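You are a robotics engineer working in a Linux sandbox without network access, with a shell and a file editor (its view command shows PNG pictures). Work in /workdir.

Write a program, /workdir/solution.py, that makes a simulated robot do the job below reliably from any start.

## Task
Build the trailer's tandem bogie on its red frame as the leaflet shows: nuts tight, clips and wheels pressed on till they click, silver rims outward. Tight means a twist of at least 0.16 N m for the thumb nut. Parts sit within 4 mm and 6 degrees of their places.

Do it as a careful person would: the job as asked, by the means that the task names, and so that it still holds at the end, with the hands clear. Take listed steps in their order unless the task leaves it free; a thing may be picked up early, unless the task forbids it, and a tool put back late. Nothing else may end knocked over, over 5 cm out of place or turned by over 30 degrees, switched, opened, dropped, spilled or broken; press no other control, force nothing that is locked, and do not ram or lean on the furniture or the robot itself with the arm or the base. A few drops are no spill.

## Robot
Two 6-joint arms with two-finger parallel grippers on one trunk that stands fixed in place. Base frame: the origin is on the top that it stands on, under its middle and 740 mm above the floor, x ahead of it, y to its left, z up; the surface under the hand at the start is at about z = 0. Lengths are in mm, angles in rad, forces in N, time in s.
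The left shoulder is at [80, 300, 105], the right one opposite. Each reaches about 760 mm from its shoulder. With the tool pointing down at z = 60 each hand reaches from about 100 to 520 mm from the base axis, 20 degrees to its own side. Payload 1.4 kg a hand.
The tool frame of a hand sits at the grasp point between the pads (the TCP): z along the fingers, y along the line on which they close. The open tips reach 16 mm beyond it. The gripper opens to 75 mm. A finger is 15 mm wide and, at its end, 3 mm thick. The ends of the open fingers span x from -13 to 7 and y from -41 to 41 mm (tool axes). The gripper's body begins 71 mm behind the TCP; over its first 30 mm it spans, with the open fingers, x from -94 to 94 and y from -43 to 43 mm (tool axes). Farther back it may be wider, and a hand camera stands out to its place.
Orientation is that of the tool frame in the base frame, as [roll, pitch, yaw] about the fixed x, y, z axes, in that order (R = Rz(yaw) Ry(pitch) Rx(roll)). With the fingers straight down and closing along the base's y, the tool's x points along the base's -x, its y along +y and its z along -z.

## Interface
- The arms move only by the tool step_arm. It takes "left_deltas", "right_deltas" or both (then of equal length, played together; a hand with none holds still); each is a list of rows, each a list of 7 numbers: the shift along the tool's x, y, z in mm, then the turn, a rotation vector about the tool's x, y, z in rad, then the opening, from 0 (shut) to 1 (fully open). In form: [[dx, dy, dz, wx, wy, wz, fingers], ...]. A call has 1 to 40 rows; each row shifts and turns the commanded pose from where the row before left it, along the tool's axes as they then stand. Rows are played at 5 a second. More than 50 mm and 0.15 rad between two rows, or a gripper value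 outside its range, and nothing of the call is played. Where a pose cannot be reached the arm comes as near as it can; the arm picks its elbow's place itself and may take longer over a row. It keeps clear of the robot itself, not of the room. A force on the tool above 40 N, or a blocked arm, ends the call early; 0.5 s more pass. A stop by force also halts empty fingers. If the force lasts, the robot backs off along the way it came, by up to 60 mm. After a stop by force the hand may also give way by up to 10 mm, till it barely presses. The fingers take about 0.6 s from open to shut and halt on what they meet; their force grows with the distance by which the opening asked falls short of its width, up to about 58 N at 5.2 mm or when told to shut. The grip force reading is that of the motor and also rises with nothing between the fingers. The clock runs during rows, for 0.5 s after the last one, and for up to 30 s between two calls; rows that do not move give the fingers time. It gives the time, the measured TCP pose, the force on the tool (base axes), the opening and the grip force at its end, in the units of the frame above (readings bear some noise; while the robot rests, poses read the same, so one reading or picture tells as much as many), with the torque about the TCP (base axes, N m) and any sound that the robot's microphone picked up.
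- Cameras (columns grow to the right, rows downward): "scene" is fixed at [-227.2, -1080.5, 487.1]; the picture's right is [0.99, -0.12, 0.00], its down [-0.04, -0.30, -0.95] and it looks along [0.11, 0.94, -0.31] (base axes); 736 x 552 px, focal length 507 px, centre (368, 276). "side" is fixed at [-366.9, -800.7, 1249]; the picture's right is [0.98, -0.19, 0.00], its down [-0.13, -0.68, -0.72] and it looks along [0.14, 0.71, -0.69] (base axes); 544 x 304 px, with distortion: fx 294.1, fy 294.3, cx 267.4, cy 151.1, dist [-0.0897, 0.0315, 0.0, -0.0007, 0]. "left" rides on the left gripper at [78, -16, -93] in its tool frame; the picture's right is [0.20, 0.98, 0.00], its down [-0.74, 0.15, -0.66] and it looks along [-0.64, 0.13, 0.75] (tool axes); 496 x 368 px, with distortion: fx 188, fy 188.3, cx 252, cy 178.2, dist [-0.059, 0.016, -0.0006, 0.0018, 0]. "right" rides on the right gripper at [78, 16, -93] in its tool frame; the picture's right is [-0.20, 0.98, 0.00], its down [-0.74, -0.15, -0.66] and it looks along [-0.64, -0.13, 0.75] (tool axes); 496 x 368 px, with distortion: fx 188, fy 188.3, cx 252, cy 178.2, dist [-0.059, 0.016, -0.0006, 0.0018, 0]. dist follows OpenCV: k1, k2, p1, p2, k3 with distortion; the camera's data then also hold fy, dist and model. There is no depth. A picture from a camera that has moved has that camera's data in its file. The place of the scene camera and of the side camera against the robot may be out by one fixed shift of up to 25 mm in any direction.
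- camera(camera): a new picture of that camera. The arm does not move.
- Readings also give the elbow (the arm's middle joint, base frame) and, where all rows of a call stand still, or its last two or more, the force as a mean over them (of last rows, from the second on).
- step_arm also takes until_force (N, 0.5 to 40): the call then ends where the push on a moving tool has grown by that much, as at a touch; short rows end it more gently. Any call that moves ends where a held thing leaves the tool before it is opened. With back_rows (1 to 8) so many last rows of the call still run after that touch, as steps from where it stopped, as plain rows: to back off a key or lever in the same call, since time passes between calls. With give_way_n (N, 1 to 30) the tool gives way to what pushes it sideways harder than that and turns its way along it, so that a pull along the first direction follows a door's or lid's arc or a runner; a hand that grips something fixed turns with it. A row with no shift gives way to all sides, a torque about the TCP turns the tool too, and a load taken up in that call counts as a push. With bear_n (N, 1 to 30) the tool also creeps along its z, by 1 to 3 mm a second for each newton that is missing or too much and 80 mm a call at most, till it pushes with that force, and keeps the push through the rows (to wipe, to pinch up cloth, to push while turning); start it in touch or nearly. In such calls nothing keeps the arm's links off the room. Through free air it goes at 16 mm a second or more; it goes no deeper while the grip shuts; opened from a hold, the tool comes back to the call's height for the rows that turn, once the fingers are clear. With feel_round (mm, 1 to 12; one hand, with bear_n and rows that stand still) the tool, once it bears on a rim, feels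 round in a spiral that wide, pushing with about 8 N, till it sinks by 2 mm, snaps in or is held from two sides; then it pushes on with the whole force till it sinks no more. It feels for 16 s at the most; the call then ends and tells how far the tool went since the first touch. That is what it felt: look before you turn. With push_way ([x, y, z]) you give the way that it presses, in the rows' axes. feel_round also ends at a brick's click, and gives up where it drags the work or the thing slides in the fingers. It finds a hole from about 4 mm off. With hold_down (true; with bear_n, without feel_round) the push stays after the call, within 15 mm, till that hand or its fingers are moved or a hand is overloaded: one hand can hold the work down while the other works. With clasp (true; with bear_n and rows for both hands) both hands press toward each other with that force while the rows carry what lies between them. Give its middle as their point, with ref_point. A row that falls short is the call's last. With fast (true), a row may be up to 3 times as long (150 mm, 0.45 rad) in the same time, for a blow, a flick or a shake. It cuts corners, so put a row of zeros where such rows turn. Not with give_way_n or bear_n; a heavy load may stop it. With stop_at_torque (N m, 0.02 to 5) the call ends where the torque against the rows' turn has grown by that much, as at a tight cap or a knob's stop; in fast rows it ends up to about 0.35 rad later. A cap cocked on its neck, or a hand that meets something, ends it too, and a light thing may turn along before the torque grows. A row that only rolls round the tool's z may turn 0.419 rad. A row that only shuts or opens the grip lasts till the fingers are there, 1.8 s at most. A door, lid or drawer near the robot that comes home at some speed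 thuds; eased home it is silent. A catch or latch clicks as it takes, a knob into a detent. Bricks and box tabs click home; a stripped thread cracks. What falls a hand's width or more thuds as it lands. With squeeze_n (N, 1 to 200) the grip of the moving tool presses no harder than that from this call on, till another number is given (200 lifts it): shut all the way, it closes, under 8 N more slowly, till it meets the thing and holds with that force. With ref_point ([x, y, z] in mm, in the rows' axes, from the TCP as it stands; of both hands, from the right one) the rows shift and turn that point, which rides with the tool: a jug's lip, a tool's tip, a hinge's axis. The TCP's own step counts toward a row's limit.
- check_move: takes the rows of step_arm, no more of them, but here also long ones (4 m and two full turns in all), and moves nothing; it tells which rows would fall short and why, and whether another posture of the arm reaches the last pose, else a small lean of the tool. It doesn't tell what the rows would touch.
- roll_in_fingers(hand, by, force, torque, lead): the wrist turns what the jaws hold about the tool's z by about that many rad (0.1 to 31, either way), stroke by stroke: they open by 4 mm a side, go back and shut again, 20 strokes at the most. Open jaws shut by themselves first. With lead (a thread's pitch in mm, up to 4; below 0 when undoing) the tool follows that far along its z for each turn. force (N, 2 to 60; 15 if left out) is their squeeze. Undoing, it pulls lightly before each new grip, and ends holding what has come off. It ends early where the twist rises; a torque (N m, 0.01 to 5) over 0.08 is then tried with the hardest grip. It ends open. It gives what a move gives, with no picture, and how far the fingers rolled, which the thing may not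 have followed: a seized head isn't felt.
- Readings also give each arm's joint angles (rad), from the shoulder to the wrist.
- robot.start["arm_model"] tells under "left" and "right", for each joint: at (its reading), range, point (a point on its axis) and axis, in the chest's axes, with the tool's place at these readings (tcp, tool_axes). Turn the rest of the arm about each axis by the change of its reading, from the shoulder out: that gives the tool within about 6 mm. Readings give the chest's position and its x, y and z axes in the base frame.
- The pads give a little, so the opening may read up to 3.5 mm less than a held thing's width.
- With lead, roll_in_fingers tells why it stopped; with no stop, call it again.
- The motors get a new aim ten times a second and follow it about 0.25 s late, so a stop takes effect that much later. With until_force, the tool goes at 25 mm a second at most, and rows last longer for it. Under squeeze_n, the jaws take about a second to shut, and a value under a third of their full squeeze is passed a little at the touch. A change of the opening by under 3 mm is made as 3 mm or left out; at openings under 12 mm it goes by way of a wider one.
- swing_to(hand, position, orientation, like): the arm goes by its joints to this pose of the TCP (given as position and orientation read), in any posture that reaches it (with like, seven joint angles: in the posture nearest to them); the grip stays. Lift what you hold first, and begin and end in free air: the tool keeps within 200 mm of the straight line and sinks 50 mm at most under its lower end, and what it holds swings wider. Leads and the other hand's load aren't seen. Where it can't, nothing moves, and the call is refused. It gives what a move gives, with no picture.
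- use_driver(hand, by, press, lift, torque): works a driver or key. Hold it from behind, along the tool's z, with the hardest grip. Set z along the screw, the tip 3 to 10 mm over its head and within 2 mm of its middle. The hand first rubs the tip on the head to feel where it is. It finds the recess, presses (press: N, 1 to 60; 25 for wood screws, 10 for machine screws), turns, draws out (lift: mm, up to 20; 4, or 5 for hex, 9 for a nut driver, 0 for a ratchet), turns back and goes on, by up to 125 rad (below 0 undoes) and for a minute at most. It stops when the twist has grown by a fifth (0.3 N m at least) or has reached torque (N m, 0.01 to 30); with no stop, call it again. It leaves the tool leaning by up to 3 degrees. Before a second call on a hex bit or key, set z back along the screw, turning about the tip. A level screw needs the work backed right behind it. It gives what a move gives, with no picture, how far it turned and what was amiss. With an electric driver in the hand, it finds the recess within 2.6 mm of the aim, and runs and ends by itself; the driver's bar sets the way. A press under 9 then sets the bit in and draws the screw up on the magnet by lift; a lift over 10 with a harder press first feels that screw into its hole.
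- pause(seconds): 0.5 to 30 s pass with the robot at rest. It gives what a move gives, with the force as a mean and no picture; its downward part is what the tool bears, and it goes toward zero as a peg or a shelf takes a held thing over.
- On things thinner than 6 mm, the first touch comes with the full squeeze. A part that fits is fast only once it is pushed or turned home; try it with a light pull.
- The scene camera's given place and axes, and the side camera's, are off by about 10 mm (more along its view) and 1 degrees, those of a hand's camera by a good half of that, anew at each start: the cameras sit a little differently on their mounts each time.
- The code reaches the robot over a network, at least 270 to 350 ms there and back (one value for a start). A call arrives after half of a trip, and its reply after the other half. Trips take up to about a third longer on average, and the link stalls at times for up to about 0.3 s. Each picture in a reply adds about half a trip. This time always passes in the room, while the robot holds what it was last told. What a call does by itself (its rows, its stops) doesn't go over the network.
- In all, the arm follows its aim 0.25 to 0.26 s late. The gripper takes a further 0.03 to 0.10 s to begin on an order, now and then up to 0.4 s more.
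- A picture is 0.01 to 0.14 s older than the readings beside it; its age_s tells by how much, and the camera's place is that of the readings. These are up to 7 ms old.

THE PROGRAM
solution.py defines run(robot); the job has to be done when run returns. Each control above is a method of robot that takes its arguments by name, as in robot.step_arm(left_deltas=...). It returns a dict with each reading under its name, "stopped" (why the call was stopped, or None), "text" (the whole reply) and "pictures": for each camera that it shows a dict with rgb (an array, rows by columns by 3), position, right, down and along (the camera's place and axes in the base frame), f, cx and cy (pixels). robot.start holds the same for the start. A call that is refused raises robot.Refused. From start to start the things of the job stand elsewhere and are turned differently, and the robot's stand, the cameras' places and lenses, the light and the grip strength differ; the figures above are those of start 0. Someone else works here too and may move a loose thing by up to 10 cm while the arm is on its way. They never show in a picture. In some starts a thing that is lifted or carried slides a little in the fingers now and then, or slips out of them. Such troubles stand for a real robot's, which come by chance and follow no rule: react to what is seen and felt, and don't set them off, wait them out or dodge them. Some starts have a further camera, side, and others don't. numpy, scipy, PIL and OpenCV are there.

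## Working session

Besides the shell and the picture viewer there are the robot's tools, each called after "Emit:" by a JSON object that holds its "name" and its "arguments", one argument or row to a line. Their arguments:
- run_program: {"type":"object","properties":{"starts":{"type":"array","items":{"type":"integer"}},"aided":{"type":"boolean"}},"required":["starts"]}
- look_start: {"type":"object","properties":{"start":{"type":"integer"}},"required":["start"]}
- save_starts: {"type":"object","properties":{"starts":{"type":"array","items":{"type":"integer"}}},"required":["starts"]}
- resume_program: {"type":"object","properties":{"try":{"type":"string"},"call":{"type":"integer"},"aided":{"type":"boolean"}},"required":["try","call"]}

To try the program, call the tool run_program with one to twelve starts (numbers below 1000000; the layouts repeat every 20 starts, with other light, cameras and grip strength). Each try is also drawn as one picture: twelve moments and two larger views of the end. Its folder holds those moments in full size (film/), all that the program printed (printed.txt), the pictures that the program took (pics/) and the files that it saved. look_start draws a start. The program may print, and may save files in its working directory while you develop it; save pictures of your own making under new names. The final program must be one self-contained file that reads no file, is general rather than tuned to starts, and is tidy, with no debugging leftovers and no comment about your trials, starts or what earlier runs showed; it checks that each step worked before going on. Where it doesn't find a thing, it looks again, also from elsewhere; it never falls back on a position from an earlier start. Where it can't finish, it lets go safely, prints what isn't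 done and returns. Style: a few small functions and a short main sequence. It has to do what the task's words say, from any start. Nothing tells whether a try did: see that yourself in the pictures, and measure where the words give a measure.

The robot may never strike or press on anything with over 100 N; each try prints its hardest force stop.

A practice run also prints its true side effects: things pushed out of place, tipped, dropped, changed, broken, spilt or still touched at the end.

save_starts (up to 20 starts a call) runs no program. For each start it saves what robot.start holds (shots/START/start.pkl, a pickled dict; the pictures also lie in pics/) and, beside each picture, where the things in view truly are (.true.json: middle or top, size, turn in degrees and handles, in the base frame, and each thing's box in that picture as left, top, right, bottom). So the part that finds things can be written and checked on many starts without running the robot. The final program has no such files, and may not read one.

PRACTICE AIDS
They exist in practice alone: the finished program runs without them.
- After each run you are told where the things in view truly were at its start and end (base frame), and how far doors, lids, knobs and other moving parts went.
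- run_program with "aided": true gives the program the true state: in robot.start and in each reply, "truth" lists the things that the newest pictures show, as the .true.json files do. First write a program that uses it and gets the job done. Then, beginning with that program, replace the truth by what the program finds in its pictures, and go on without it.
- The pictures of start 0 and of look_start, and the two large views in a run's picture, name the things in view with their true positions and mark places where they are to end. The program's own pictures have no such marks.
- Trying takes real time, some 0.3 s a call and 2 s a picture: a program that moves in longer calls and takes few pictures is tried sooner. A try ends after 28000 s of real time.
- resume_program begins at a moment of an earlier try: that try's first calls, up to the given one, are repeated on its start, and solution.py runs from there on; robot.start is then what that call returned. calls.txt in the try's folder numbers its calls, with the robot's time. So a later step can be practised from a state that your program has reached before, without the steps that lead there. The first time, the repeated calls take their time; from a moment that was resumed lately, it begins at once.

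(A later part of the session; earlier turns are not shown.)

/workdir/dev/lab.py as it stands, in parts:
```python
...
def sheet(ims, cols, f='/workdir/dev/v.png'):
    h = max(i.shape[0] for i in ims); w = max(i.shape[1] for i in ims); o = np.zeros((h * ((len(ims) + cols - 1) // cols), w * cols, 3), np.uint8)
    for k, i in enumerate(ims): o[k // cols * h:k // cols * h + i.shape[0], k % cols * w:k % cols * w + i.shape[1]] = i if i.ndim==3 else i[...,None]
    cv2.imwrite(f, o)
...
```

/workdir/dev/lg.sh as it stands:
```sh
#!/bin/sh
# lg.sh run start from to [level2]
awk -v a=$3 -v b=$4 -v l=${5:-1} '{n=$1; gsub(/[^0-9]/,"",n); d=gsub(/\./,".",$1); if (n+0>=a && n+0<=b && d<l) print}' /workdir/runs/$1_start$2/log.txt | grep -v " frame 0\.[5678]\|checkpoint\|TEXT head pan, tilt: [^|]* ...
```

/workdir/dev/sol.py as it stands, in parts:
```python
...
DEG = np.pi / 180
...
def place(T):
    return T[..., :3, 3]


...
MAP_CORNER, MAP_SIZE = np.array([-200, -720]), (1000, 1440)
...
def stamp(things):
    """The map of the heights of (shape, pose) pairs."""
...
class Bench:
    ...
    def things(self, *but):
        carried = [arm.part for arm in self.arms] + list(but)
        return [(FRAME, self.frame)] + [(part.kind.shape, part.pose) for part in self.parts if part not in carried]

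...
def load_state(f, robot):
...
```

Emit:
{"name": "run_program", "arguments": {
  "starts": [0,2,5,8,9,11,12,14,15,17],
  "aided": true
}}

```text
start 0: the program ran to its end; ended at 1923 s after 1078 calls; force stops 0; side effects: none; picture: runs/034_start0/film.png
truly, at the start (base frame, mm): bogie frame middle [296.0, -6.0, 35.0], turned -89.0 degrees; leaf spring middle [484.0, 436.0, 11.0], turned 146.0 degrees; clamp washer middle [536.0, 302.0, 4.0], turned 71.0 degrees; leaf spring middle [263.0, 142.0, 11.0], turned 58.0 degrees; clamp washer middle [412.0, 546.0, 4.0], turned 48.0 degrees; axle middle [236.0, -311.0, 16.0], turned -2.0 degrees; axle middle [444.0, -175.0, 23.0], turned -95.0 degrees; thumb nut middle [477.0, 40.0, 6.0], turned -29.0 degrees; thumb nut middle [482.0, -54.0, 6.0], turned 23.0 degrees; trailer wheel middle [243.0, 324.0, 50.0], turned -96.0 degrees; trailer wheel middle [259.0, -117.0, 50.0], turned -105.0 degrees; trailer wheel middle [237.0, 267.0, 50.0], turned -96.0 degrees; trailer wheel middle [244.0, -173.0, 50.0], turned -105.0 degrees; axle clip middle [316.0, 315.0, 7.0], turned -34.0 degrees; axle clip middle [223.0, 420.0, 7.0], turned -148.0 degrees; axle clip middle [598.0, 330.0, 7.0], turned 138.0 degrees
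truly, at the end (base frame, mm): bogie frame middle [296.0, 37.0, 35.0], turned -95.0 degrees; leaf spring middle [293.0, 3.0, 51.0], turned 85.0 degrees; clamp washer middle [292.0, 3.0, 56.0], turned 179.0 degrees; leaf spring middle [299.0, 70.0, 51.0], turned 85.0 degrees; axle middle [244.0, 43.0, 57.0], turned 85.0 degrees; axle middle [347.0, 34.0, 57.0], turned -95.0 degrees; thumb nut middle [298.0, 71.0, 65.0], turned -60.0 degrees; thumb nut middle [293.0, 3.0, 65.0], turned 39.0 degrees; trailer wheel middle [354.0, 106.0, 57.0], turned 175.0 degrees; trailer wheel middle [238.0, -29.0, 57.0], turned 175.0 degrees; trailer wheel middle [250.0, 115.0, 57.0], turned -4.0 degrees; trailer wheel middle [341.0, -38.0, 57.0], turned -5.0 degrees; axle clip middle [247.0, 75.0, 60.0], turned -95.0 degrees; axle clip middle [351.0, 66.0, 60.0], turned 85.0 degrees; axle clip middle [345.0, -2.0, 60.0], turned 85.0 degrees; axle clip middle [241.0, 7.0, 60.0], turned -95.0 degrees
The bogie is built.
cpu 87 calls 1078 troubles 0

start 2: the program ran to its end; ended at 270 s after 142 calls; force stops 0; side effects: none; picture: runs/034_start2/film.png
truly, at the start (base frame, mm): bogie frame middle [191.0, -101.0, 35.0], turned 16.0 degrees; leaf spring middle [228.0, 308.0, 11.0], turned -19.0 degrees; clamp washer middle [318.0, 317.0, 4.0], turned 103.0 degrees; leaf spring middle [548.0, 223.0, 11.0], turned 125.0 degrees; clamp washer middle [358.0, 182.0, 4.0], turned -116.0 degrees; axle middle [362.0, -305.0, 23.0], turned -100.0 degrees; axle middle [357.0, -108.0, 16.0], turned 78.0 degrees; thumb nut middle [420.0, -134.0, 6.0], turned 89.0 degrees; trailer wheel middle [173.0, 142.0, 50.0], turned -64.0 degrees; trailer wheel middle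 [238.0, -292.0, 50.0], turned -115.0 degrees; trailer wheel middle [198.0, 90.0, 50.0], turned -64.0 degrees; trailer wheel middle [214.0, -345.0, 50.0], turned -115.0 degrees; axle clip middle [420.0, 19.0, 7.0], turned -99.0 degrees; axle clip middle [465.0, 264.0, 7.0], turned -171.0 degrees; axle clip middle [374.0, 89.0, 7.0], turned -29.0 degrees; axle rest middle [386.0, -309.0, 13.0], turned -100.0 degrees
truly, at the end (base frame, mm): bogie frame middle [191.0, -101.0, 35.0], turned 16.0 degrees; leaf spring middle [158.0, -110.0, 51.0], turned -165.0 degrees; clamp washer middle [318.0, 317.0, 4.0], turned 103.0 degrees; leaf spring middle [548.0, 223.0, 11.0], turned 125.0 degrees; clamp washer middle [358.0, 182.0, 4.0], turned -116.0 degrees; axle middle [362.0, -305.0, 23.0], turned -100.0 degrees; axle middle [357.0, -108.0, 16.0], turned 78.0 degrees; thumb nut middle [420.0, -134.0, 6.0], turned 89.0 degrees; thumb nut middle [286.0, 69.0, 6.0], turned 108.0 degrees; trailer wheel middle [173.0, 142.0, 50.0], turned -64.0 degrees; trailer wheel middle [238.0, -292.0, 50.0], turned -115.0 degrees; trailer wheel middle [198.0, 90.0, 50.0], turned -64.0 degrees; trailer wheel middle [214.0, -345.0, 50.0], turned -115.0 degrees; axle clip middle [465.0, 264.0, 7.0], turned -171.0 degrees; axle clip middle [489.0, 396.0, 7.0], turned -61.0 degrees; axle clip middle [374.0, 89.0, 7.0], turned -29.0 degrees
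cpu 60 calls 142 troubles 13

start 5: the program ran to its end; ended at 203 s after 98 calls; force stops 0; side effects: none; picture: runs/034_start5/film.png
truly, at the start (base frame, mm): bogie frame middle [401.0, 66.0, 35.0], turned -82.0 degrees; leaf spring middle [404.0, 571.0, 11.0], turned -178.0 degrees; leaf spring middle [253.0, 555.0, 7.0], turned 174.0 degrees; axle middle [508.0, -227.0, 16.0], turned -174.0 degrees; axle middle [308.0, -56.0, 16.0], turned 170.0 degrees; thumb nut middle [425.0, 180.0, 6.0], turned 129.0 degrees; thumb nut middle [141.0, 218.0, 6.0], turned 106.0 degrees; trailer wheel middle [318.0, 289.0, 50.0], turned -95.0 degrees; trailer wheel middle [278.0, -145.0, 50.0], turned -121.0 degrees; trailer wheel middle [313.0, 231.0, 50.0], turned -95.0 degrees; trailer wheel middle [249.0, -195.0, 50.0], turned -121.0 degrees; axle clip middle [367.0, 422.0, 7.0], turned -153.0 degrees; axle clip middle [406.0, 257.0, 7.0], turned 47.0 degrees; peg board middle [480.0, 295.0, 8.0], turned -90.0 degrees; wheel cradle middle [315.0, 260.0, 11.0], turned -95.0 degrees; model fire extinguisher middle [290.0, -335.0, 22.0], turned -90.0 degrees
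truly, at the end (base frame, mm): bogie frame middle [401.0, 66.0, 35.0], turned -82.0 degrees; leaf spring middle [406.0, 33.0, 51.0], turned 97.0 degrees; clamp washer middle [581.0, 464.0, 4.0], turned -99.0 degrees; leaf spring middle [253.0, 555.0, 7.0], turned 174.0 degrees; clamp washer middle [519.0, 197.0, 4.0], turned -149.0 degrees; axle middle [508.0, -227.0, 16.0], turned -174.0 degrees; axle middle [308.0, -56.0, 16.0], turned 170.0 degrees; thumb nut middle [425.0, 180.0, 6.0], turned 129.0 degrees; thumb nut middle [141.0, 218.0, 6.0], turned 106.0 degrees; trailer wheel middle [318.0, 289.0, 50.0], turned -95.0 degrees; trailer wheel middle [278.0, -145.0, 50.0], turned -121.0 degrees; trailer wheel middle [313.0, 231.0, 50.0], turned -95.0 degrees; trailer wheel middle [249.0, -195.0, 50.0], turned -121.0 degrees; axle clip middle [406.0, 257.0, 7.0], turned 47.0 degrees; axle rest middle [475.0, -145.0, 13.0], turned -90.0 degrees; tail lamp middle [292.0, -450.0, 20.0], turned -90.0 degrees
cpu 69 calls 98 troubles 13

start 8: the program ran to its end; ended at 3323 s after 2012 calls; force stops 0; side effects: none; picture: runs/034_start8/film.png
truly, at the start (base frame, mm): bogie frame middle [453.0, -30.0, 35.0], turned -4.0 degrees; leaf spring middle [434.0, 440.0, 11.0], turned 113.0 degrees; leaf spring middle [325.0, 386.0, 11.0], turned -169.0 degrees; clamp washer middle [250.0, 36.0, 4.0], turned 51.0 degrees; axle middle [142.0, -73.0, 16.0], turned 158.0 degrees; axle middle [405.0, -302.0, 23.0], turned -99.0 degrees; thumb nut middle [620.0, 244.0, 6.0], turned -79.0 degrees; thumb nut middle [501.0, 237.0, 16.0], turned -126.0 degrees; trailer wheel middle [321.0, 226.0, 50.0], turned -91.0 degrees; trailer wheel middle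 [217.0, -251.0, 50.0], turned -57.0 degrees; trailer wheel middle [321.0, 168.0, 50.0], turned -91.0 degrees; trailer wheel middle [248.0, -299.0, 50.0], turned -57.0 degrees; axle clip middle [296.0, 33.0, 7.0], turned -16.0 degrees; axle clip middle [401.0, 226.0, 7.0], turned 93.0 degrees; axle clip middle [421.0, -201.0, 7.0], turned 146.0 degrees; axle clip middle [450.0, 228.0, 17.0], turned 127.0 degrees
truly, at the end (base frame, mm): bogie frame middle [452.0, -30.0, 35.0], turned -4.0 degrees; leaf spring middle [418.0, -28.0, 51.0], turned -4.0 degrees; clamp washer middle [419.0, -27.0, 56.0], turned 159.0 degrees; leaf spring middle [486.0, -32.0, 51.0], turned 176.0 degrees; clamp washer middle [486.0, -33.0, 56.0], turned 105.0 degrees; axle middle [457.0, 22.0, 57.0], turned -4.0 degrees; axle middle [446.0, -82.0, 57.0], turned 176.0 degrees; thumb nut middle [486.0, -32.0, 65.0], turned -94.0 degrees; thumb nut middle [418.0, -28.0, 65.0], turned -106.0 degrees; trailer wheel middle [385.0, 27.0, 57.0], turned 86.0 degrees; trailer wheel middle [518.0, -86.0, 57.0], turned 86.0 degrees; trailer wheel middle [375.0, -77.0, 57.0], turned 86.0 degrees; trailer wheel middle [248.0, -131.0, 43.0], turned -19.0 degrees; axle clip middle [482.0, -84.0, 60.0], turned -3.0 degrees; axle clip middle [421.0, 24.0, 60.0], turned 176.0 degrees; axle clip middle [415.0, -80.0, 60.0], turned 178.0 degrees
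cpu 180 calls 2012 troubles 0

start 9: the program ran to its end; ended at 202 s after 101 calls; force stops 0; side effects: none; picture: runs/034_start9/film.png
truly, at the start (base frame, mm): bogie frame middle [254.0, -120.0, 35.0], turned 80.0 degrees; leaf spring middle [287.0, 301.0, 11.0], turned -105.0 degrees; clamp washer middle [530.0, -97.0, 4.0], turned 117.0 degrees; leaf spring middle [546.0, 118.0, 7.0], turned 170.0 degrees; clamp washer middle [406.0, 183.0, 4.0], turned 145.0 degrees; axle middle [432.0, -283.0, 23.0], turned -69.0 degrees; axle middle [477.0, -266.0, 23.0], turned -69.0 degrees; thumb nut middle [293.0, 28.0, 6.0], turned -37.0 degrees; thumb nut middle [565.0, 229.0, 6.0], turned -138.0 degrees; trailer wheel middle [284.0, 194.0, 50.0], turned -107.0 degrees; trailer wheel middle [294.0, -292.0, 50.0], turned -87.0 degrees; trailer wheel middle [268.0, 139.0, 50.0], turned -107.0 degrees; trailer wheel middle [297.0, -350.0, 50.0], turned -87.0 degrees; axle clip middle [468.0, 213.0, 17.0], turned 47.0 degrees; axle clip middle [359.0, 54.0, 7.0], turned 114.0 degrees; axle clip middle [408.0, 224.0, 7.0], turned 154.0 degrees
truly, at the end (base frame, mm): bogie frame middle [254.0, -120.0, 35.0], turned 80.0 degrees; leaf spring middle [260.0, -87.0, 51.0], turned -99.0 degrees; clamp washer middle [530.0, -97.0, 4.0], turned 117.0 degrees; leaf spring middle [546.0, 118.0, 7.0], turned 170.0 degrees; clamp washer middle [406.0, 183.0, 4.0], turned 145.0 degrees; axle middle [432.0, -283.0, 23.0], turned -69.0 degrees; axle middle [477.0, -266.0, 23.0], turned -69.0 degrees; thumb nut middle [293.0, 28.0, 6.0], turned -37.0 degrees; thumb nut middle [565.0, 229.0, 6.0], turned -138.0 degrees; trailer wheel middle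 [284.0, 194.0, 50.0], turned -107.0 degrees; trailer wheel middle [294.0, -292.0, 50.0], turned -87.0 degrees; trailer wheel middle [268.0, 139.0, 50.0], turned -107.0 degrees; trailer wheel middle [297.0, -350.0, 50.0], turned -87.0 degrees; axle clip middle [468.0, 213.0, 17.0], turned 47.0 degrees; axle clip middle [359.0, 54.0, 7.0], turned 114.0 degrees; axle clip middle [408.0, 224.0, 7.0], turned 154.0 degrees
cpu 67 calls 101 troubles 13

start 11: the program ran to its end; ended at 2471 s after 1412 calls; force stops 0; side effects: none; picture: runs/034_start11/film.png
truly, at the start (base frame, mm): bogie frame middle [462.0, 13.0, 35.0], turned -176.0 degrees; leaf spring middle [507.0, 404.0, 11.0], turned -149.0 degrees; clamp washer middle [488.0, 319.0, 14.0], turned 158.0 degrees; leaf spring middle [410.0, 313.0, 7.0], turned 28.0 degrees; axle middle [251.0, -30.0, 16.0], turned 59.0 degrees; axle middle [571.0, -269.0, 16.0], turned -81.0 degrees; thumb nut middle [349.0, 389.0, 6.0], turned -108.0 degrees; thumb nut middle [356.0, 212.0, 6.0], turned 12.0 degrees; trailer wheel middle [235.0, 216.0, 50.0], turned -90.0 degrees; trailer wheel middle [209.0, -157.0, 50.0], turned -102.0 degrees; trailer wheel middle [236.0, 158.0, 50.0], turned -90.0 degrees; trailer wheel middle [198.0, -213.0, 50.0], turned -102.0 degrees; axle clip middle [301.0, 496.0, 7.0], turned -175.0 degrees; axle clip middle [367.0, 143.0, 7.0], turned 167.0 degrees; axle clip middle [627.0, 355.0, 7.0], turned -51.0 degrees; peg board middle [480.0, 245.0, 8.0], turned -90.0 degrees
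truly, at the end (base frame, mm): bogie frame middle [428.0, -2.0, 35.0], turned -177.0 degrees; leaf spring middle [394.0, -3.0, 51.0], turned -176.0 degrees; clamp washer middle [462.0, 1.0, 56.0], turned 12.0 degrees; leaf spring middle [462.0, 1.0, 51.0], turned 4.0 degrees; clamp washer middle [394.0, -3.0, 56.0], turned -146.0 degrees; axle middle [423.0, 51.0, 57.0], turned -178.0 degrees; axle middle [431.0, -53.0, 57.0], turned -177.0 degrees; thumb nut middle [462.0, 0.0, 65.0], turned 173.0 degrees; thumb nut middle [394.0, -4.0, 65.0], turned 28.0 degrees; trailer wheel middle [235.0, 216.0, 50.0], turned -90.0 degrees; trailer wheel middle [209.0, -157.0, 50.0], turned -102.0 degrees; trailer wheel middle [236.0, 158.0, 50.0], turned -90.0 degrees; trailer wheel middle [198.0, -213.0, 50.0], turned -102.0 degrees; axle clip middle [458.0, 53.0, 60.0], turned -176.0 degrees; axle clip middle [461.0, -52.0, 60.0], turned 4.0 degrees; axle clip middle [627.0, 355.0, 7.0], turned -51.0 degrees
cpu 118 calls 1412 troubles 13

start 12: the program ran to its end; ended at 2162 s after 1246 calls; force stops 0; side effects: none; picture: runs/034_start12/film.png
truly, at the start (base frame, mm): bogie frame middle [370.0, -70.0, 35.0], turned -90.0 degrees; leaf spring middle [453.0, 402.0, 11.0], turned -90.0 degrees; clamp washer middle [437.0, 30.0, 4.0], turned 179.0 degrees; leaf spring middle [357.0, 306.0, 15.0], turned -28.0 degrees; axle middle [477.0, -194.0, 16.0], turned 178.0 degrees; axle middle [293.0, -183.0, 16.0], turned -164.0 degrees; thumb nut middle [534.0, -14.0, 6.0], turned 143.0 degrees; trailer wheel middle [216.0, 191.0, 50.0], turned -105.0 degrees; trailer wheel middle [206.0, -274.0, 50.0], turned -59.0 degrees; trailer wheel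 middle [201.0, 135.0, 50.0], turned -105.0 degrees; trailer wheel middle [236.0, -323.0, 50.0], turned -59.0 degrees; axle clip middle [540.0, 142.0, 7.0], turned -34.0 degrees; axle clip middle [472.0, 138.0, 17.0], turned 13.0 degrees; spring rest middle [418.0, 323.0, 12.0], turned -83.0 degrees; axle rest middle [475.0, -295.0, 13.0], turned -90.0 degrees; peg board middle [442.0, 147.0, 8.0], turned -85.0 degrees
truly, at the end (base frame, mm): bogie frame middle [370.0, -70.0, 35.0], turned -90.0 degrees; leaf spring middle [371.0, -104.0, 51.0], turned -90.0 degrees; clamp washer middle [370.0, -105.0, 56.0], turned 161.0 degrees; leaf spring middle [370.0, -36.0, 51.0], turned -90.0 degrees; axle middle [422.0, -69.0, 57.0], turned -90.0 degrees; axle middle [318.0, -71.0, 57.0], turned -90.0 degrees; thumb nut middle [370.0, -36.0, 65.0], turned 93.0 degrees; thumb nut middle [370.0, -104.0, 65.0], turned 67.0 degrees; trailer wheel middle [421.0, 3.0, 57.0], turned -180.0 degrees; trailer wheel middle [422.0, -141.0, 57.0], turned 0.0 degrees; trailer wheel middle [318.0, 1.0, 57.0], turned -180.0 degrees; trailer wheel middle [318.0, -143.0, 57.0], turned 0.0 degrees; axle clip middle [423.0, -104.0, 60.0], turned 90.0 degrees; axle clip middle [422.0, -36.0, 60.0], turned 88.0 degrees; model fire extinguisher middle [290.0, -485.0, 22.0], turned -90.0 degrees; model toolbox middle [285.0, -538.0, 16.0], turned -90.0 degrees
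The bogie is built.
cpu 98 calls 1246 troubles 3

start 14: the program ran to its end; ended at 484 s after 216 calls; force stops 0; side effects: none; picture: runs/034_start14/film.png
truly, at the start (base frame, mm): bogie frame middle [198.0, -22.0, 35.0], turned 178.0 degrees; leaf spring middle [324.0, 462.0, 11.0], turned 177.0 degrees; clamp washer middle [425.0, 161.0, 8.0], turned -85.0 degrees; leaf spring middle [506.0, 360.0, 13.0], turned 82.0 degrees; axle middle [348.0, 2.0, 16.0], turned -85.0 degrees; axle middle [393.0, -308.0, 16.0], turned -36.0 degrees; thumb nut middle [321.0, 180.0, 6.0], turned 71.0 degrees; trailer wheel middle [256.0, 312.0, 50.0], turned -117.0 degrees; trailer wheel middle [345.0, -151.0, 50.0], turned -74.0 degrees; trailer wheel middle [230.0, 260.0, 50.0], turned -117.0 degrees; trailer wheel middle [361.0, -206.0, 50.0], turned -74.0 degrees; axle clip middle [465.0, 482.0, 7.0], turned -89.0 degrees; axle clip middle [352.0, 294.0, 7.0], turned -39.0 degrees; axle clip middle [489.0, 275.0, 17.0], turned 88.0 degrees; axle clip middle [572.0, 330.0, 7.0], turned 41.0 degrees; spring rest middle [422.0, 397.0, 12.0], turned -86.0 degrees
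truly, at the end (base frame, mm): bogie frame middle [198.0, -22.0, 35.0], turned 178.0 degrees; leaf spring middle [165.0, -21.0, 51.0], turned -1.0 degrees; clamp washer middle [425.0, 161.0, 8.0], turned -85.0 degrees; leaf spring middle [233.0, -23.0, 51.0], turned -1.0 degrees; axle middle [348.0, 2.0, 16.0], turned -85.0 degrees; axle middle [393.0, -308.0, 16.0], turned -36.0 degrees; thumb nut middle [321.0, 180.0, 6.0], turned 71.0 degrees; trailer wheel middle [256.0, 312.0, 50.0], turned -117.0 degrees; trailer wheel middle [345.0, -151.0, 50.0], turned -74.0 degrees; trailer wheel middle [230.0, 260.0, 50.0], turned -117.0 degrees; trailer wheel middle [361.0, -206.0, 50.0], turned -74.0 degrees; axle clip middle [465.0, 482.0, 7.0], turned -89.0 degrees; axle clip middle [352.0, 294.0, 7.0], turned -39.0 degrees; axle clip middle [489.0, 275.0, 17.0], turned 88.0 degrees; axle clip middle [572.0, 330.0, 7.0], turned 41.0 degrees; wheel cradle middle [243.0, 286.0, 11.0], turned -117.0 degrees
cpu 108 calls 216 troubles 13

start 15: the program ran to its end; ended at 1470 s after 739 calls; force stops 1, the hardest at 40 N; side effects: none; picture: runs/034_start15/film.png
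truly, at the start (base frame, mm): bogie frame middle [346.0, -66.0, 35.0], turned 93.0 degrees; leaf spring middle [261.0, 243.0, 11.0], turned -9.0 degrees; leaf spring middle [488.0, 281.0, 11.0], turned -125.0 degrees; clamp washer middle [331.0, -271.0, 4.0], turned 168.0 degrees; axle middle [385.0, -388.0, 23.0], turned -81.0 degrees; axle middle [432.0, -380.0, 23.0], turned -81.0 degrees; thumb nut middle [472.0, 25.0, 12.0], turned -93.0 degrees; trailer wheel middle [211.0, 114.0, 50.0], turned -67.0 degrees; trailer wheel middle [276.0, -371.0, 50.0], turned -71.0 degrees; trailer wheel middle [233.0, 60.0, 50.0], turned -67.0 degrees; trailer wheel middle [294.0, -426.0, 50.0], turned -71.0 degrees; axle clip middle [340.0, 104.0, 7.0], turned -5.0 degrees; axle clip middle [405.0, 160.0, 17.0], turned -5.0 degrees; axle clip middle [368.0, -159.0, 7.0], turned 160.0 degrees; spring rest middle [408.0, 246.0, 12.0], turned -95.0 degrees; axle rest middle [408.0, -384.0, 13.0], turned -81.0 degrees
truly, at the end (base frame, mm): bogie frame middle [346.0, -66.0, 35.0], turned 93.0 degrees; leaf spring middle [349.0, -100.0, 51.0], turned 92.0 degrees; clamp washer middle [344.0, -32.0, 56.0], turned -95.0 degrees; leaf spring middle [345.0, -32.0, 51.0], turned 92.0 degrees; clamp washer middle [347.0, -100.0, 56.0], turned 74.0 degrees; axle middle [398.0, -66.0, 63.0], turned 93.0 degrees; axle middle [295.0, -66.0, 57.0], turned 93.0 degrees; thumb nut middle [345.0, -32.0, 65.0], turned -44.0 degrees; thumb nut middle [348.0, -100.0, 65.0], turned -129.0 degrees; trailer wheel middle [211.0, 114.0, 50.0], turned -67.0 degrees; trailer wheel middle [276.0, -371.0, 50.0], turned -71.0 degrees; trailer wheel middle [233.0, 60.0, 50.0], turned -67.0 degrees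; trailer wheel middle [294.0, -426.0, 50.0], turned -71.0 degrees; axle clip middle [368.0, -159.0, 7.0], turned 160.0 degrees; model fire extinguisher middle [240.0, -535.0, 22.0], turned -90.0 degrees; model toolbox middle [235.0, -588.0, 16.0], turned -90.0 degrees
cpu 89 calls 739 troubles 13

start 17: the program ran to its end; ended at 2587 s after 1519 calls; force stops 0; side effects: none; picture: runs/034_start17/film.png
truly, at the start (base frame, mm): bogie frame middle [387.0, -25.0, 35.0], turned 96.0 degrees; leaf spring middle [316.0, 372.0, 11.0], turned -88.0 degrees; leaf spring middle [378.0, 443.0, 11.0], turned -116.0 degrees; axle middle [339.0, -357.0, 16.0], turned -6.0 degrees; axle middle [371.0, -133.0, 16.0], turned -171.0 degrees; thumb nut middle [402.0, 155.0, 6.0], turned 96.0 degrees; thumb nut middle [505.0, 201.0, 16.0], turned -15.0 degrees; trailer wheel middle [302.0, 234.0, 50.0], turned -83.0 degrees; trailer wheel middle [242.0, -181.0, 50.0], turned -101.0 degrees; trailer wheel middle [309.0, 176.0, 50.0], turned -83.0 degrees; trailer wheel middle [231.0, -238.0, 50.0], turned -101.0 degrees; axle clip middle [526.0, 108.0, 7.0], turned 2.0 degrees; axle clip middle [297.0, 318.0, 7.0], turned 101.0 degrees; axle clip middle [582.0, 341.0, 7.0], turned -15.0 degrees; spring rest middle [430.0, 350.0, 12.0], turned -90.0 degrees; axle rest middle [475.0, -245.0, 13.0], turned -90.0 degrees
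truly, at the end (base frame, mm): 
cpu 133 calls 1519 troubles 13
```

```bash
cd /workdir/dev; for s in 2 5 9 14; do echo "== $s"; W=170 ./lg.sh 034 $s 48 3000 | head -n 42 | tail -n 26; done
```

```text
== 2
[117] choose leaf spring [[14.8]] stops 238
[119] TEXT left hand out of reach, approached as far as the arm can: row 6 (row 6: the arm would meet the robot's body; short by 24.0 mm and 0.052 rad)
[119] TROUBLE the arm fell short
[120] TEXT left hand out of reach, approached as far as the arm can: row 1 (row 1: joint 4, 6 at its end (1 is at the shoulder); short by 29.0 mm and 0.122 rad)
[120] choose leaf spring [[14.8]] stops 238
[121] TEXT left hand out of reach, approached as far as the arm can: row 1 (row 1: joint 4, 6 at its end (1 is at the shoulder); short by 34.0 mm and 0.122 rad)
[121] TROUBLE the arm fell short
[122] TEXT left hand out of reach, approached as far as the arm can: row 1 (row 1: joint 4, 6 at its end (1 is at the shoulder); short by 32.0 mm and 0.122 rad)
[122] choose leaf spring [[14.8]] stops 238
[123] TEXT left hand out of reach, approached as far as the arm can: row 1 (row 1: joint 4, 6 at its end (1 is at the shoulder); short by 33.0 mm and 0.122 rad)
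[123] TROUBLE the arm fell short
[124] TEXT left hand out of reach, approached as far as the arm can: row 1 (row 1: joint 4, 6 at its end (1 is at the shoulder); short by 32.0 mm and 0.122 rad)
[124] choose leaf spring [[14.8]] stops 238
[125] TEXT left hand out of reach, approached as far as the arm can: row 1 (row 1: joint 4, 6 at its end (1 is at the shoulder); short by 36.0 mm and 0.105 rad)
[125] TROUBLE the arm fell short
[126] TEXT left hand out of reach, approached as far as the arm can: row 1 (row 1: joint 4, 6 at its end (1 is at the shoulder); short by 31.0 mm and 0.122 rad)
[126] choose leaf spring [[14.8]] stops 238
[126] route 34 22.0
[127] TEXT left hand out of reach, approached as far as the arm can: row 1 (row 1: joint 4, 6 at its end (1 is at the shoulder); short by 33.0 mm and 0.122 rad)
[127] TROUBLE the arm fell short
[128] TEXT left hand out of reach, approached as far as the arm can: row 1 (row 1: joint 4, 6 at its end (1 is at the shoulder); short by 31.0 mm and 0.122 rad)
[128] choose leaf spring [[14.8]] stops 238
[129] TEXT left hand out of reach, approached as far as the arm can: row 1 (row 1: joint 4, 6 at its end (1 is at the shoulder); short by 35.0 mm and 0.122 rad)
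[129] TROUBLE the arm fell short
[130] TEXT left hand out of reach, approached as far as the arm can: row 1 (row 1: joint 4, 6 at its end (1 is at the shoulder); short by 31.0 mm and 0.122 rad)
[130] choose leaf spring [[14.8]] stops 238
== 5
[87] slanted 66.1 Grip(width=np.float64(21.5), mounts=False, slant=np.float64(0.7853981633974483))
[87] TROUBLE no grip on the leaf spring
[88] choose leaf spring [[60.0]] stops 329
[88] slanted 66.1 Grip(width=np.float64(21.5), mounts=False, slant=np.float64(0.7853981633974483))
[88] TROUBLE no grip on the leaf spring
[89] choose leaf spring [[60.0]] stops 329
[89] slanted 66.1 Grip(width=np.float64(21.5), mounts=False, slant=np.float64(0.7853981633974483))
[89] TROUBLE no grip on the leaf spring
[90] choose leaf spring [[60.0]] stops 329
[90] slanted 66.1 Grip(width=np.float64(21.5), mounts=False, slant=np.float64(0.7853981633974483))
[90] TROUBLE no grip on the leaf spring
[91] choose leaf spring [[60.0]] stops 329
[91] slanted 66.1 Grip(width=np.float64(21.5), mounts=False, slant=np.float64(0.7853981633974483))
[91] TROUBLE no grip on the leaf spring
[92] choose leaf spring [[60.0]] stops 329
[92] slanted 66.1 Grip(width=np.float64(21.5), mounts=False, slant=np.float64(0.7853981633974483))
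[92] TROUBLE no grip on the leaf spring
[93] choose leaf spring [[60.0]] stops 329
[93] slanted 66.1 Grip(width=np.float64(21.5), mounts=False, slant=np.float64(0.7853981633974483))
[93] TROUBLE no grip on the leaf spring
[94] choose leaf spring [[60.0]] stops 329
[94] slanted 66.1 Grip(width=np.float64(21.5), mounts=False, slant=np.float64(0.7853981633974483))
[94] TROUBLE no grip on the leaf spring
[95] choose leaf spring [[60.0]] stops 329
[95] slanted 66.1 Grip(width=np.float64(21.5), mounts=False, slant=np.float64(0.7853981633974483))
[95] TROUBLE no grip on the leaf spring
== 9
[91] choose leaf spring [[60.0]] stops 439
[91] slanted inf Grip(width=np.float64(19.0), mounts=False, slant=np.float64(-0.7853981633974483))
[91] TROUBLE no grip on the leaf spring
[92] choose leaf spring [[60.0]] stops 439
[92] slanted inf Grip(width=np.float64(19.0), mounts=False, slant=np.float64(-0.7853981633974483))
[92] TROUBLE no grip on the leaf spring
[93] choose leaf spring [[60.0]] stops 439
[93] slanted inf Grip(width=np.float64(19.0), mounts=False, slant=np.float64(-0.7853981633974483))
[93] TROUBLE no grip on the leaf spring
[94] choose leaf spring [[60.0]] stops 439
[94] slanted inf Grip(width=np.float64(19.0), mounts=False, slant=np.float64(-0.7853981633974483))
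[94] TROUBLE no grip on the leaf spring
[95] choose leaf spring [[60.0]] stops 439
[95] slanted inf Grip(width=np.float64(19.0), mounts=False, slant=np.float64(-0.7853981633974483))
[95] TROUBLE no grip on the leaf spring
[96] choose leaf spring [[60.0]] stops 439
[96] slanted inf Grip(width=np.float64(19.0), mounts=False, slant=np.float64(-0.7853981633974483))
[96] TROUBLE no grip on the leaf spring
[97] choose leaf spring [[60.0]] stops 439
[97] slanted inf Grip(width=np.float64(19.0), mounts=False, slant=np.float64(-0.7853981633974483))
[97] TROUBLE no grip on the leaf spring
[98] choose leaf spring [[60.0]] stops 439
[98] slanted inf Grip(width=np.float64(19.0), mounts=False, slant=np.float64(-0.7853981633974483))
[98] TROUBLE no grip on the leaf spring
[99] choose leaf spring [[60.0]] stops 439
[99] slanted inf Grip(width=np.float64(19.0), mounts=False, slant=np.float64(-0.7853981633974483))
== 14
[125] choose washer [[1.5, 1.6], [14.5, 14.6]] stops 0
[129] inspect washer left (552.2,498.1,7.1 yaw -42 z [-0.09, 0.11, 0.99]) 0.66 [-0.6 0.2 -0.5]
[129] choose washer [[2.5, 2.5], [14.5, 14.6]] stops 0
[133] hover washer 0.39 [0.6 0.1 0.1] [-0. 0. -0.] (549.7,496.5,20.6 yaw -115 z [0.24, 0.2, -0.95])
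[141] gripped 3.4 15.6 [1.7 0. 2.5]
[146] load 0.81 [-0.8 -0.1 0.7] [-0.1 -0.6 0. ] 15.9
[161] led in washer 1 0 0.8 [-0.4 0.8 0.8] [-0.8, 1.8, 0.8] (231.8,-17.9,72.6 yaw 44 z [-0.24, -0.24, -0.94])
[165] SEATED washer 1 0.61 [-0. 1. 0.6] [-2. 1.2 0. ]
[165] choose washer [[14.5]] stops 0
[165] route 28 59.0
[167] route 40 39.0
[172] inspect washer right (419.3,166.5,10.0 yaw -82 z [-0.99, -0.14, -0.0]) 0.6 [-0.2 -0.7 -1.7]
[172] choose washer [[20.5]] stops 190
[172] route 25 60.0
[175] route 12 37.0
[179] inspect washer left (418.8,165.8,8.3 yaw -84 z [-0.99, -0.11, -0.0]) 0.49 [-0.5 -0.6 -1.7]
[179] choose washer [[20.9]] stops 190
[182] hover washer 0.28 [0.4 0.3 0. ] [-0. -0. 0.3] (413.7,165.3,19.2 yaw -174 z [0.5, 0.06, -0.87])
[182] TROUBLE the washer has moved
[184] choose washer [[24.7]] stops 190
[185] route 29 59.0
[187] route 46 33.0
[192] inspect washer right (418.9,166.3,10.3 yaw -82 z [-0.99, -0.14, -0.0]) 0.59 [0.1 0.5 2. ]
[192] choose washer [[22.1]] stops 190
[192] route 44 60.0
[193] TEXT right hand out of reach, approached as far as the arm can: row 36 (row 36: the arm can't take that pose from this posture; short by 29.0 mm and 0.087 rad)
```

```bash
cd /workdir/dev && for s in 2 5 9; do echo "== $s"; grep "found\|site\|dragged" ../runs/034_start$s/log.txt | grep "spring\|site\|drag" | cut -c1-150;  W=170 ./lg.sh 034 $s 48 3000 | awk '/TROUBLE/{n++} n<1' | tail -n 14; done; W=170 ./lg.sh 034 14 193 200 | head
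```

```text
== 2
[47] found leaf spring (226.8,311.3,8.4 yaw 161 z [0.01, -0.0, 1.0]) 0.67 0
[47] found leaf spring (549.4,227.5,10.1 yaw 125 z [0.0, 0.0, 1.0]) 0.59 0
[47] site 3.0 3.0 [0. 0. 0.]
[52] inspect leaf spring left (226.8,311.2,7.8 yaw 161 z [0.0, 0.0, 1.0]) 0.8 [0.1 -0.1 -0.6]
[52] choose leaf spring [[3.6, 3.1], [16.3, 15.7]] stops 0
[54] hover leaf spring 0.63 [-0.1 -0.3 1.2] [-0.1 0.1 -0. ] (226.5,310.2,18.0 yaw -109 z [0.06, 0.16, -0.98])
[61] gripped 0.2 13.2 [0.6 0. 1. ]
[64] load 0.76 [0.7 -0.1 -0.1] [0.1 0.4 0.2] 13.2
[72] led in leaf spring 0 0 33.3 [0. 0.5 31.6] [1.0, -4.4, 8.6] (160.8,-109.2,64.2 yaw 106 z [0.05, -0.16, -0.99])
[87] led in leaf spring 0 2.2 33.4 [-0.5 0.9 31.6] [1.1, -4.4, 8.2] (160.8,-109.2,64.2 yaw 106 z [0.05, -0.16, -0.99])
[107] led in leaf spring 0 -2.2 5.6 [0.1 0.9 3.8] [1.1, 1.4, 5.7] (160.8,-109.2,64.2 yaw 106 z [0.05, -0.16, -0.99])
[111] SEATED leaf spring 0 0.41 [0.1 0.6 0.2] [0.3 -0.4 -0.2]
[111] choose leaf spring [[15.7]] stops 0
[115] inspect leaf spring left (548.6,226.1,10.7 yaw 125 z [-0.0, -0.0, 1.0]) 0.81 [-0.7 -1.4 0.6]
[115] choose leaf spring [[15.1]] stops 0
[115] route 39 77.0
[116] TEXT left hand out of reach, approached as far as the arm can: row 29 (row 29: the arm can't take that pose from this posture; short by 11.0 mm and 0.017 rad)
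== 5
[47] found leaf spring (389.7,577.2,9.6 yaw -177 z [0.0, -0.0, 1.0]) 0.67 0
[47] found leaf spring (431.1,-423.0,14.1 yaw -178 z [-0.0, 0.0, 1.0]) 0.39 0
[47] site 0.0 0.0 [0. 0. 0.]
[48] route 39 33.0
[51] route 0 24.0
[53] inspect leaf spring left (387.5,577.2,11.6 yaw -177 z [0.0, -0.0, 1.0]) 0.61 [-2.2 0. 2. ]
[53] choose leaf spring [[13.0, 13.0], [60.0, 60.0]] stops 0
[56] hover leaf spring 0.51 [-0.6 -0.5 0.9] [0.1 -0.1 -0. ] (387.9,570.3,18.4 yaw -87 z [-0.03, 0.64, -0.77])
[62] gripped -0.7 13.0 [-0.4 0. -0.5]
[67] load 0.69 [1.3 -0.2 -0.2] [-0.1 -0. 0. ] 13.0
[81] led in leaf spring 0 0 6.6 [-1.2 -0.4 0. ] [0.4, -0.3, 2.2] (390.3,35.6,64.9 yaw -171 z [0.63, 0.1, -0.77])
[85] SEATED leaf spring 0 0.39 [-1.1 -0.7 1.4] [-0.4 0. -0.6]
[85] choose leaf spring [[60.0]] stops 329
[85] slanted 66.1 Grip(width=np.float64(21.5), mounts=False, slant=np.float64(0.7853981633974483))
== 9
[47] found leaf spring (286.1,302.4,8.8 yaw 74 z [-0.0, 0.0, 1.0]) 0.71 0
[47] found leaf spring (545.0,119.3,7.6 yaw 178 z [0.98, -0.2, 0.0]) 0.7 0
[47] site 0.0 0.0 [0. 0. 0.]
[52] inspect leaf spring left (286.9,303.4,9.1 yaw 75 z [-0.0, 0.0, 1.0]) 0.8 [0.7 1. 0.3]
[52] choose leaf spring [[9.4, 4.1], [60.0, 60.0]] stops 0
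[54] hover leaf spring 0.59 [-0.5 -0.1 0.4] [-0.3 0.1 -0. ] (285.8,303.7,18.1 yaw 165 z [0.17, -0.05, -0.98])
[60] gripped -1.6 13.3 [-0.2 0. -0.3]
[66] load 0.82 [0.2 -0.1 -0.4] [-0.1 -0.1 0.1] 13.3
[84] led in leaf spring 1 0 4.9 [0.1 -0.1 0.6] [-2.4, 5.2, -1.0] (256.8,-85.4,64.8 yaw 170 z [0.17, -0.04, -0.98])
[88] SEATED leaf spring 1 0.5 [-0.3 -0. 0.6] [-0.3 0.3 0.6]
[88] choose leaf spring [[60.0]] stops 439
[88] slanted inf Grip(width=np.float64(19.0), mounts=False, slant=np.float64(-0.7853981633974483))
[193] TEXT right hand out of reach, approached as far as the arm can: row 36 (row 36: the arm can't take that pose from this posture; short by 29.0 mm and 0.087 rad)
[193] TROUBLE the arm fell short
[194] TEXT right hand out of reach, approached as far as the arm can: row 4 (row 4: joint 4 at its end (1 is at the shoulder); short by 6.0 mm and 0.035 rad)
[194] choose washer [[22.1]] stops 190
[194] route 42 60.0
[195] TEXT right hand out of reach, approached as far as the arm can: row 1 (row 1: joint 4 at its end (1 is at the shoulder); short by 26.0 mm and 0.122 rad)
[195] TROUBLE the arm fell short
[196] TEXT right hand out of reach, approached as far as the arm can: row 1 (row 1: joint 4 at its end (1 is at the shoulder); short by 26.0 mm and 0.122 rad)
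[196] choose washer [[22.1]] stops 190
[196] route 41 60.0
```

```bash
cd /workdir/dev && for s in 8 11 12 15 17; do echo "== $s"; grep "TROUBLE\|caught\|sought\|dragged" ../runs/034_start$s/log.txt | cut -c1-120 | tr '\n' '|' | sed 's/TROUBLE //g'; echo; done
```

```text
== 8

== 11
[81] dragged 0.7 11.9 [-1.8, -1.9, -0.5] [4.3 2.2 0.4] [ 0.4 -1.1 -0.1]|[89] sought [np.float64(0.55), np.float64(0.65), np.float64(0.63), np.float64(0.64)] [ 3.1 -0.6  1.1] [-0.1 -0.7 -0.3]|[143] the fingers met something|[158] the fingers met something|[174] the fingers met something|[189] the fingers met something|[319] the arm fell short|[788] the fingers met something|[801] the fingers met something|[848] stopped in row 5 (left hand): the held thing left the tool; the commanded pose is now the measured one|[949] the grip on the axle is wrong|[1046] the clip isn't fast|[1366] the fingers met something|[1386] the clip isn't fast|[1410] the clip isn't fast|
== 12
[221] the fingers met something|[930] the clip isn't fast|[1154] the fingers met something|
== 15
[65] stopped in row 4 (left hand): the held thing left the tool; the commanded pose is now the measured one|[150] the fingers met something|[165] the arm fell short|[182] stopped in row 1 (right hand): the force on the tool passed its limit at 40 N (the readings are from after|[199] stopped in row 5 (right hand): the held thing left the tool; the commanded pose is now the measured one|[712] caught|[724] the arm fell short|[726] the arm fell short|[728] the arm fell short|[730] the arm fell short|[732] the arm fell short|[734] the arm fell short|[736] the arm fell short|[738] the arm fell short|
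== 17
[125] the washer isn't where it was|[139] the washer has moved|[792] the clip isn't fast|[814] the clip isn't fast|[835] the clip isn't fast|[904] the clip isn't fast|[923] the clip isn't fast|[947] the clip isn't fast|[1154] sought [np.float64(0.7), np.float64(0.34), np.float64(0.69), np.float64(0.66)] [-0.2  0.2  0.5] [ 0.2  0.1 -0.1]|[1154] the frame may have moved|[1395] the wheel doesn't go on|[1445] sought [np.float64(0.35), np.float64(0.32), np.float64(0.33), np.float64(0.31)] [-1.3 -0.5  0.4] [-0.2  0.6  0.4]|[1445] the frame may have moved|[1490] sought [np.float64(0.44), np.float64(0.43), np.float64(0.42), np.float64(0.42)] [-0.2  0.2  0.3] [-0.3 -0.3 -0.1]|[1490] the frame may have moved|[1517] the wheel isn't fast|
```

```bash
cd /workdir/dev && cat > st.py <<'EOF'
from runlab import *
def state(run,call):
    fs={int(re.findall(r's(\d+)\.pkl',f)[0]):f for f in glob.glob(f'/workdir/runs/{run}/s[0-9]*.pkl')}; c=max(k for k in fs if k<=call)
    return load_state(fs[c],None)
def hmap(b,c,r=(200,220)):
    H=np.maximum(b.terrain,stamp(b.things())); im=cv2.applyColorMap(np.minimum(H.astype(int)*4,255).astype(np.uint8),cv2.COLORMAP_TURBO)
    if c is None: return im[150:950,100:1400][::-1,::-1].copy()
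    i,j=(np.array(c[:2])-MAP_CORNER).astype(int); return im[i-r[0]:i+r[0],j-r[1]:j+r[1]][::-1,::-1].copy()
EOF
cat > t.py <<'EOF'
from st import *
for run,c in (('034_start2',117),('034_start2',121),('034_start14',195),('034_start15',725),('034_start15',166),('034_start11',320)):
    b=state(run,c); a=b.busy; print(run,a.side,(a.read/DEG).round(),(a.errors[:6]/DEG).round(1),place(a.pose).round())
sheet([cv2.resize(hmap(state(r,100),None),None,fx=.5,fy=.5) for r in ('034_start2','034_start14','034_start15','034_start8')],2)
EOF
python t.py; grep -h "out of reach" ../runs/034_start{11,15}/log.txt | cut -c1-200 | head -5; sed -n 116,120p ../runs/034_start2/calls.txt | cut -c1-300
```

```text
034_start2 left [157.  -7.  38. 280.  25. 133.] [ 0.5  0.2  0.6 -0.2  0.9  3.5] [195. 293. 738.]
034_start2 left [-143.   17.   51.  272.  -25. -116.] [ 0.5  0.2  0.6 -0.2  0.9  3.5] [-101.  149.  721.]
034_start14 right [129. -12.  52. 213.   1. 166.] [ 0.5  1.   0.5 -0.8 -0.8 -0.5] [ 124. -411.  482.]
034_start15 left [-144.  -22.   75.  189.    8. -152.] [-0.4  0.7  0.7 -1.8 -1.1  0.4] [114. 392. 399.]
034_start15 right [ 46. -10. 133.  44. -40. -69.] [-0.4  0.2  0.5 -1.4 -1.1 -1.7] [181. -71.  55.]
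034_start11 left [  8. -21.  36.  66. -10.  18.] [-0.8  0.3  0.5 -5.5  1.9 -1.4] [223. 358. 625.]
[319] TEXT left hand out of reach, approached as far as the arm can: row 25 (row 25: the arm can't take that pose from this posture; short by 15.0 mm and 0.052 rad)
[165] TEXT right hand out of reach, approached as far as the arm can: row 1 (row 1: the arm would meet the robot's body; short by 7.0 mm and 0.035 rad)
[724] TEXT left hand out of reach, approached as far as the arm can: row 13 (row 13: the arm can't take that pose from this posture; short by 4.0 mm and 0.017 rad)
[725] TEXT left hand out of reach, approached as far as the arm can: row 3 (row 3: joint 4 at its end (1 is at the shoulder); short by 13.0 mm and 0.07 rad)
[726] TEXT left hand out of reach, approached as far as the arm can: row 1 (row 1: joint 4 at its end (1 is at the shoulder); short by 16.0 mm and 0.122 rad)
116 225.4 s step_arm
117 226.9 s step_arm
118 236.3 s step_arm
119 238.4 s step_arm
120 239.5 s step_arm
```

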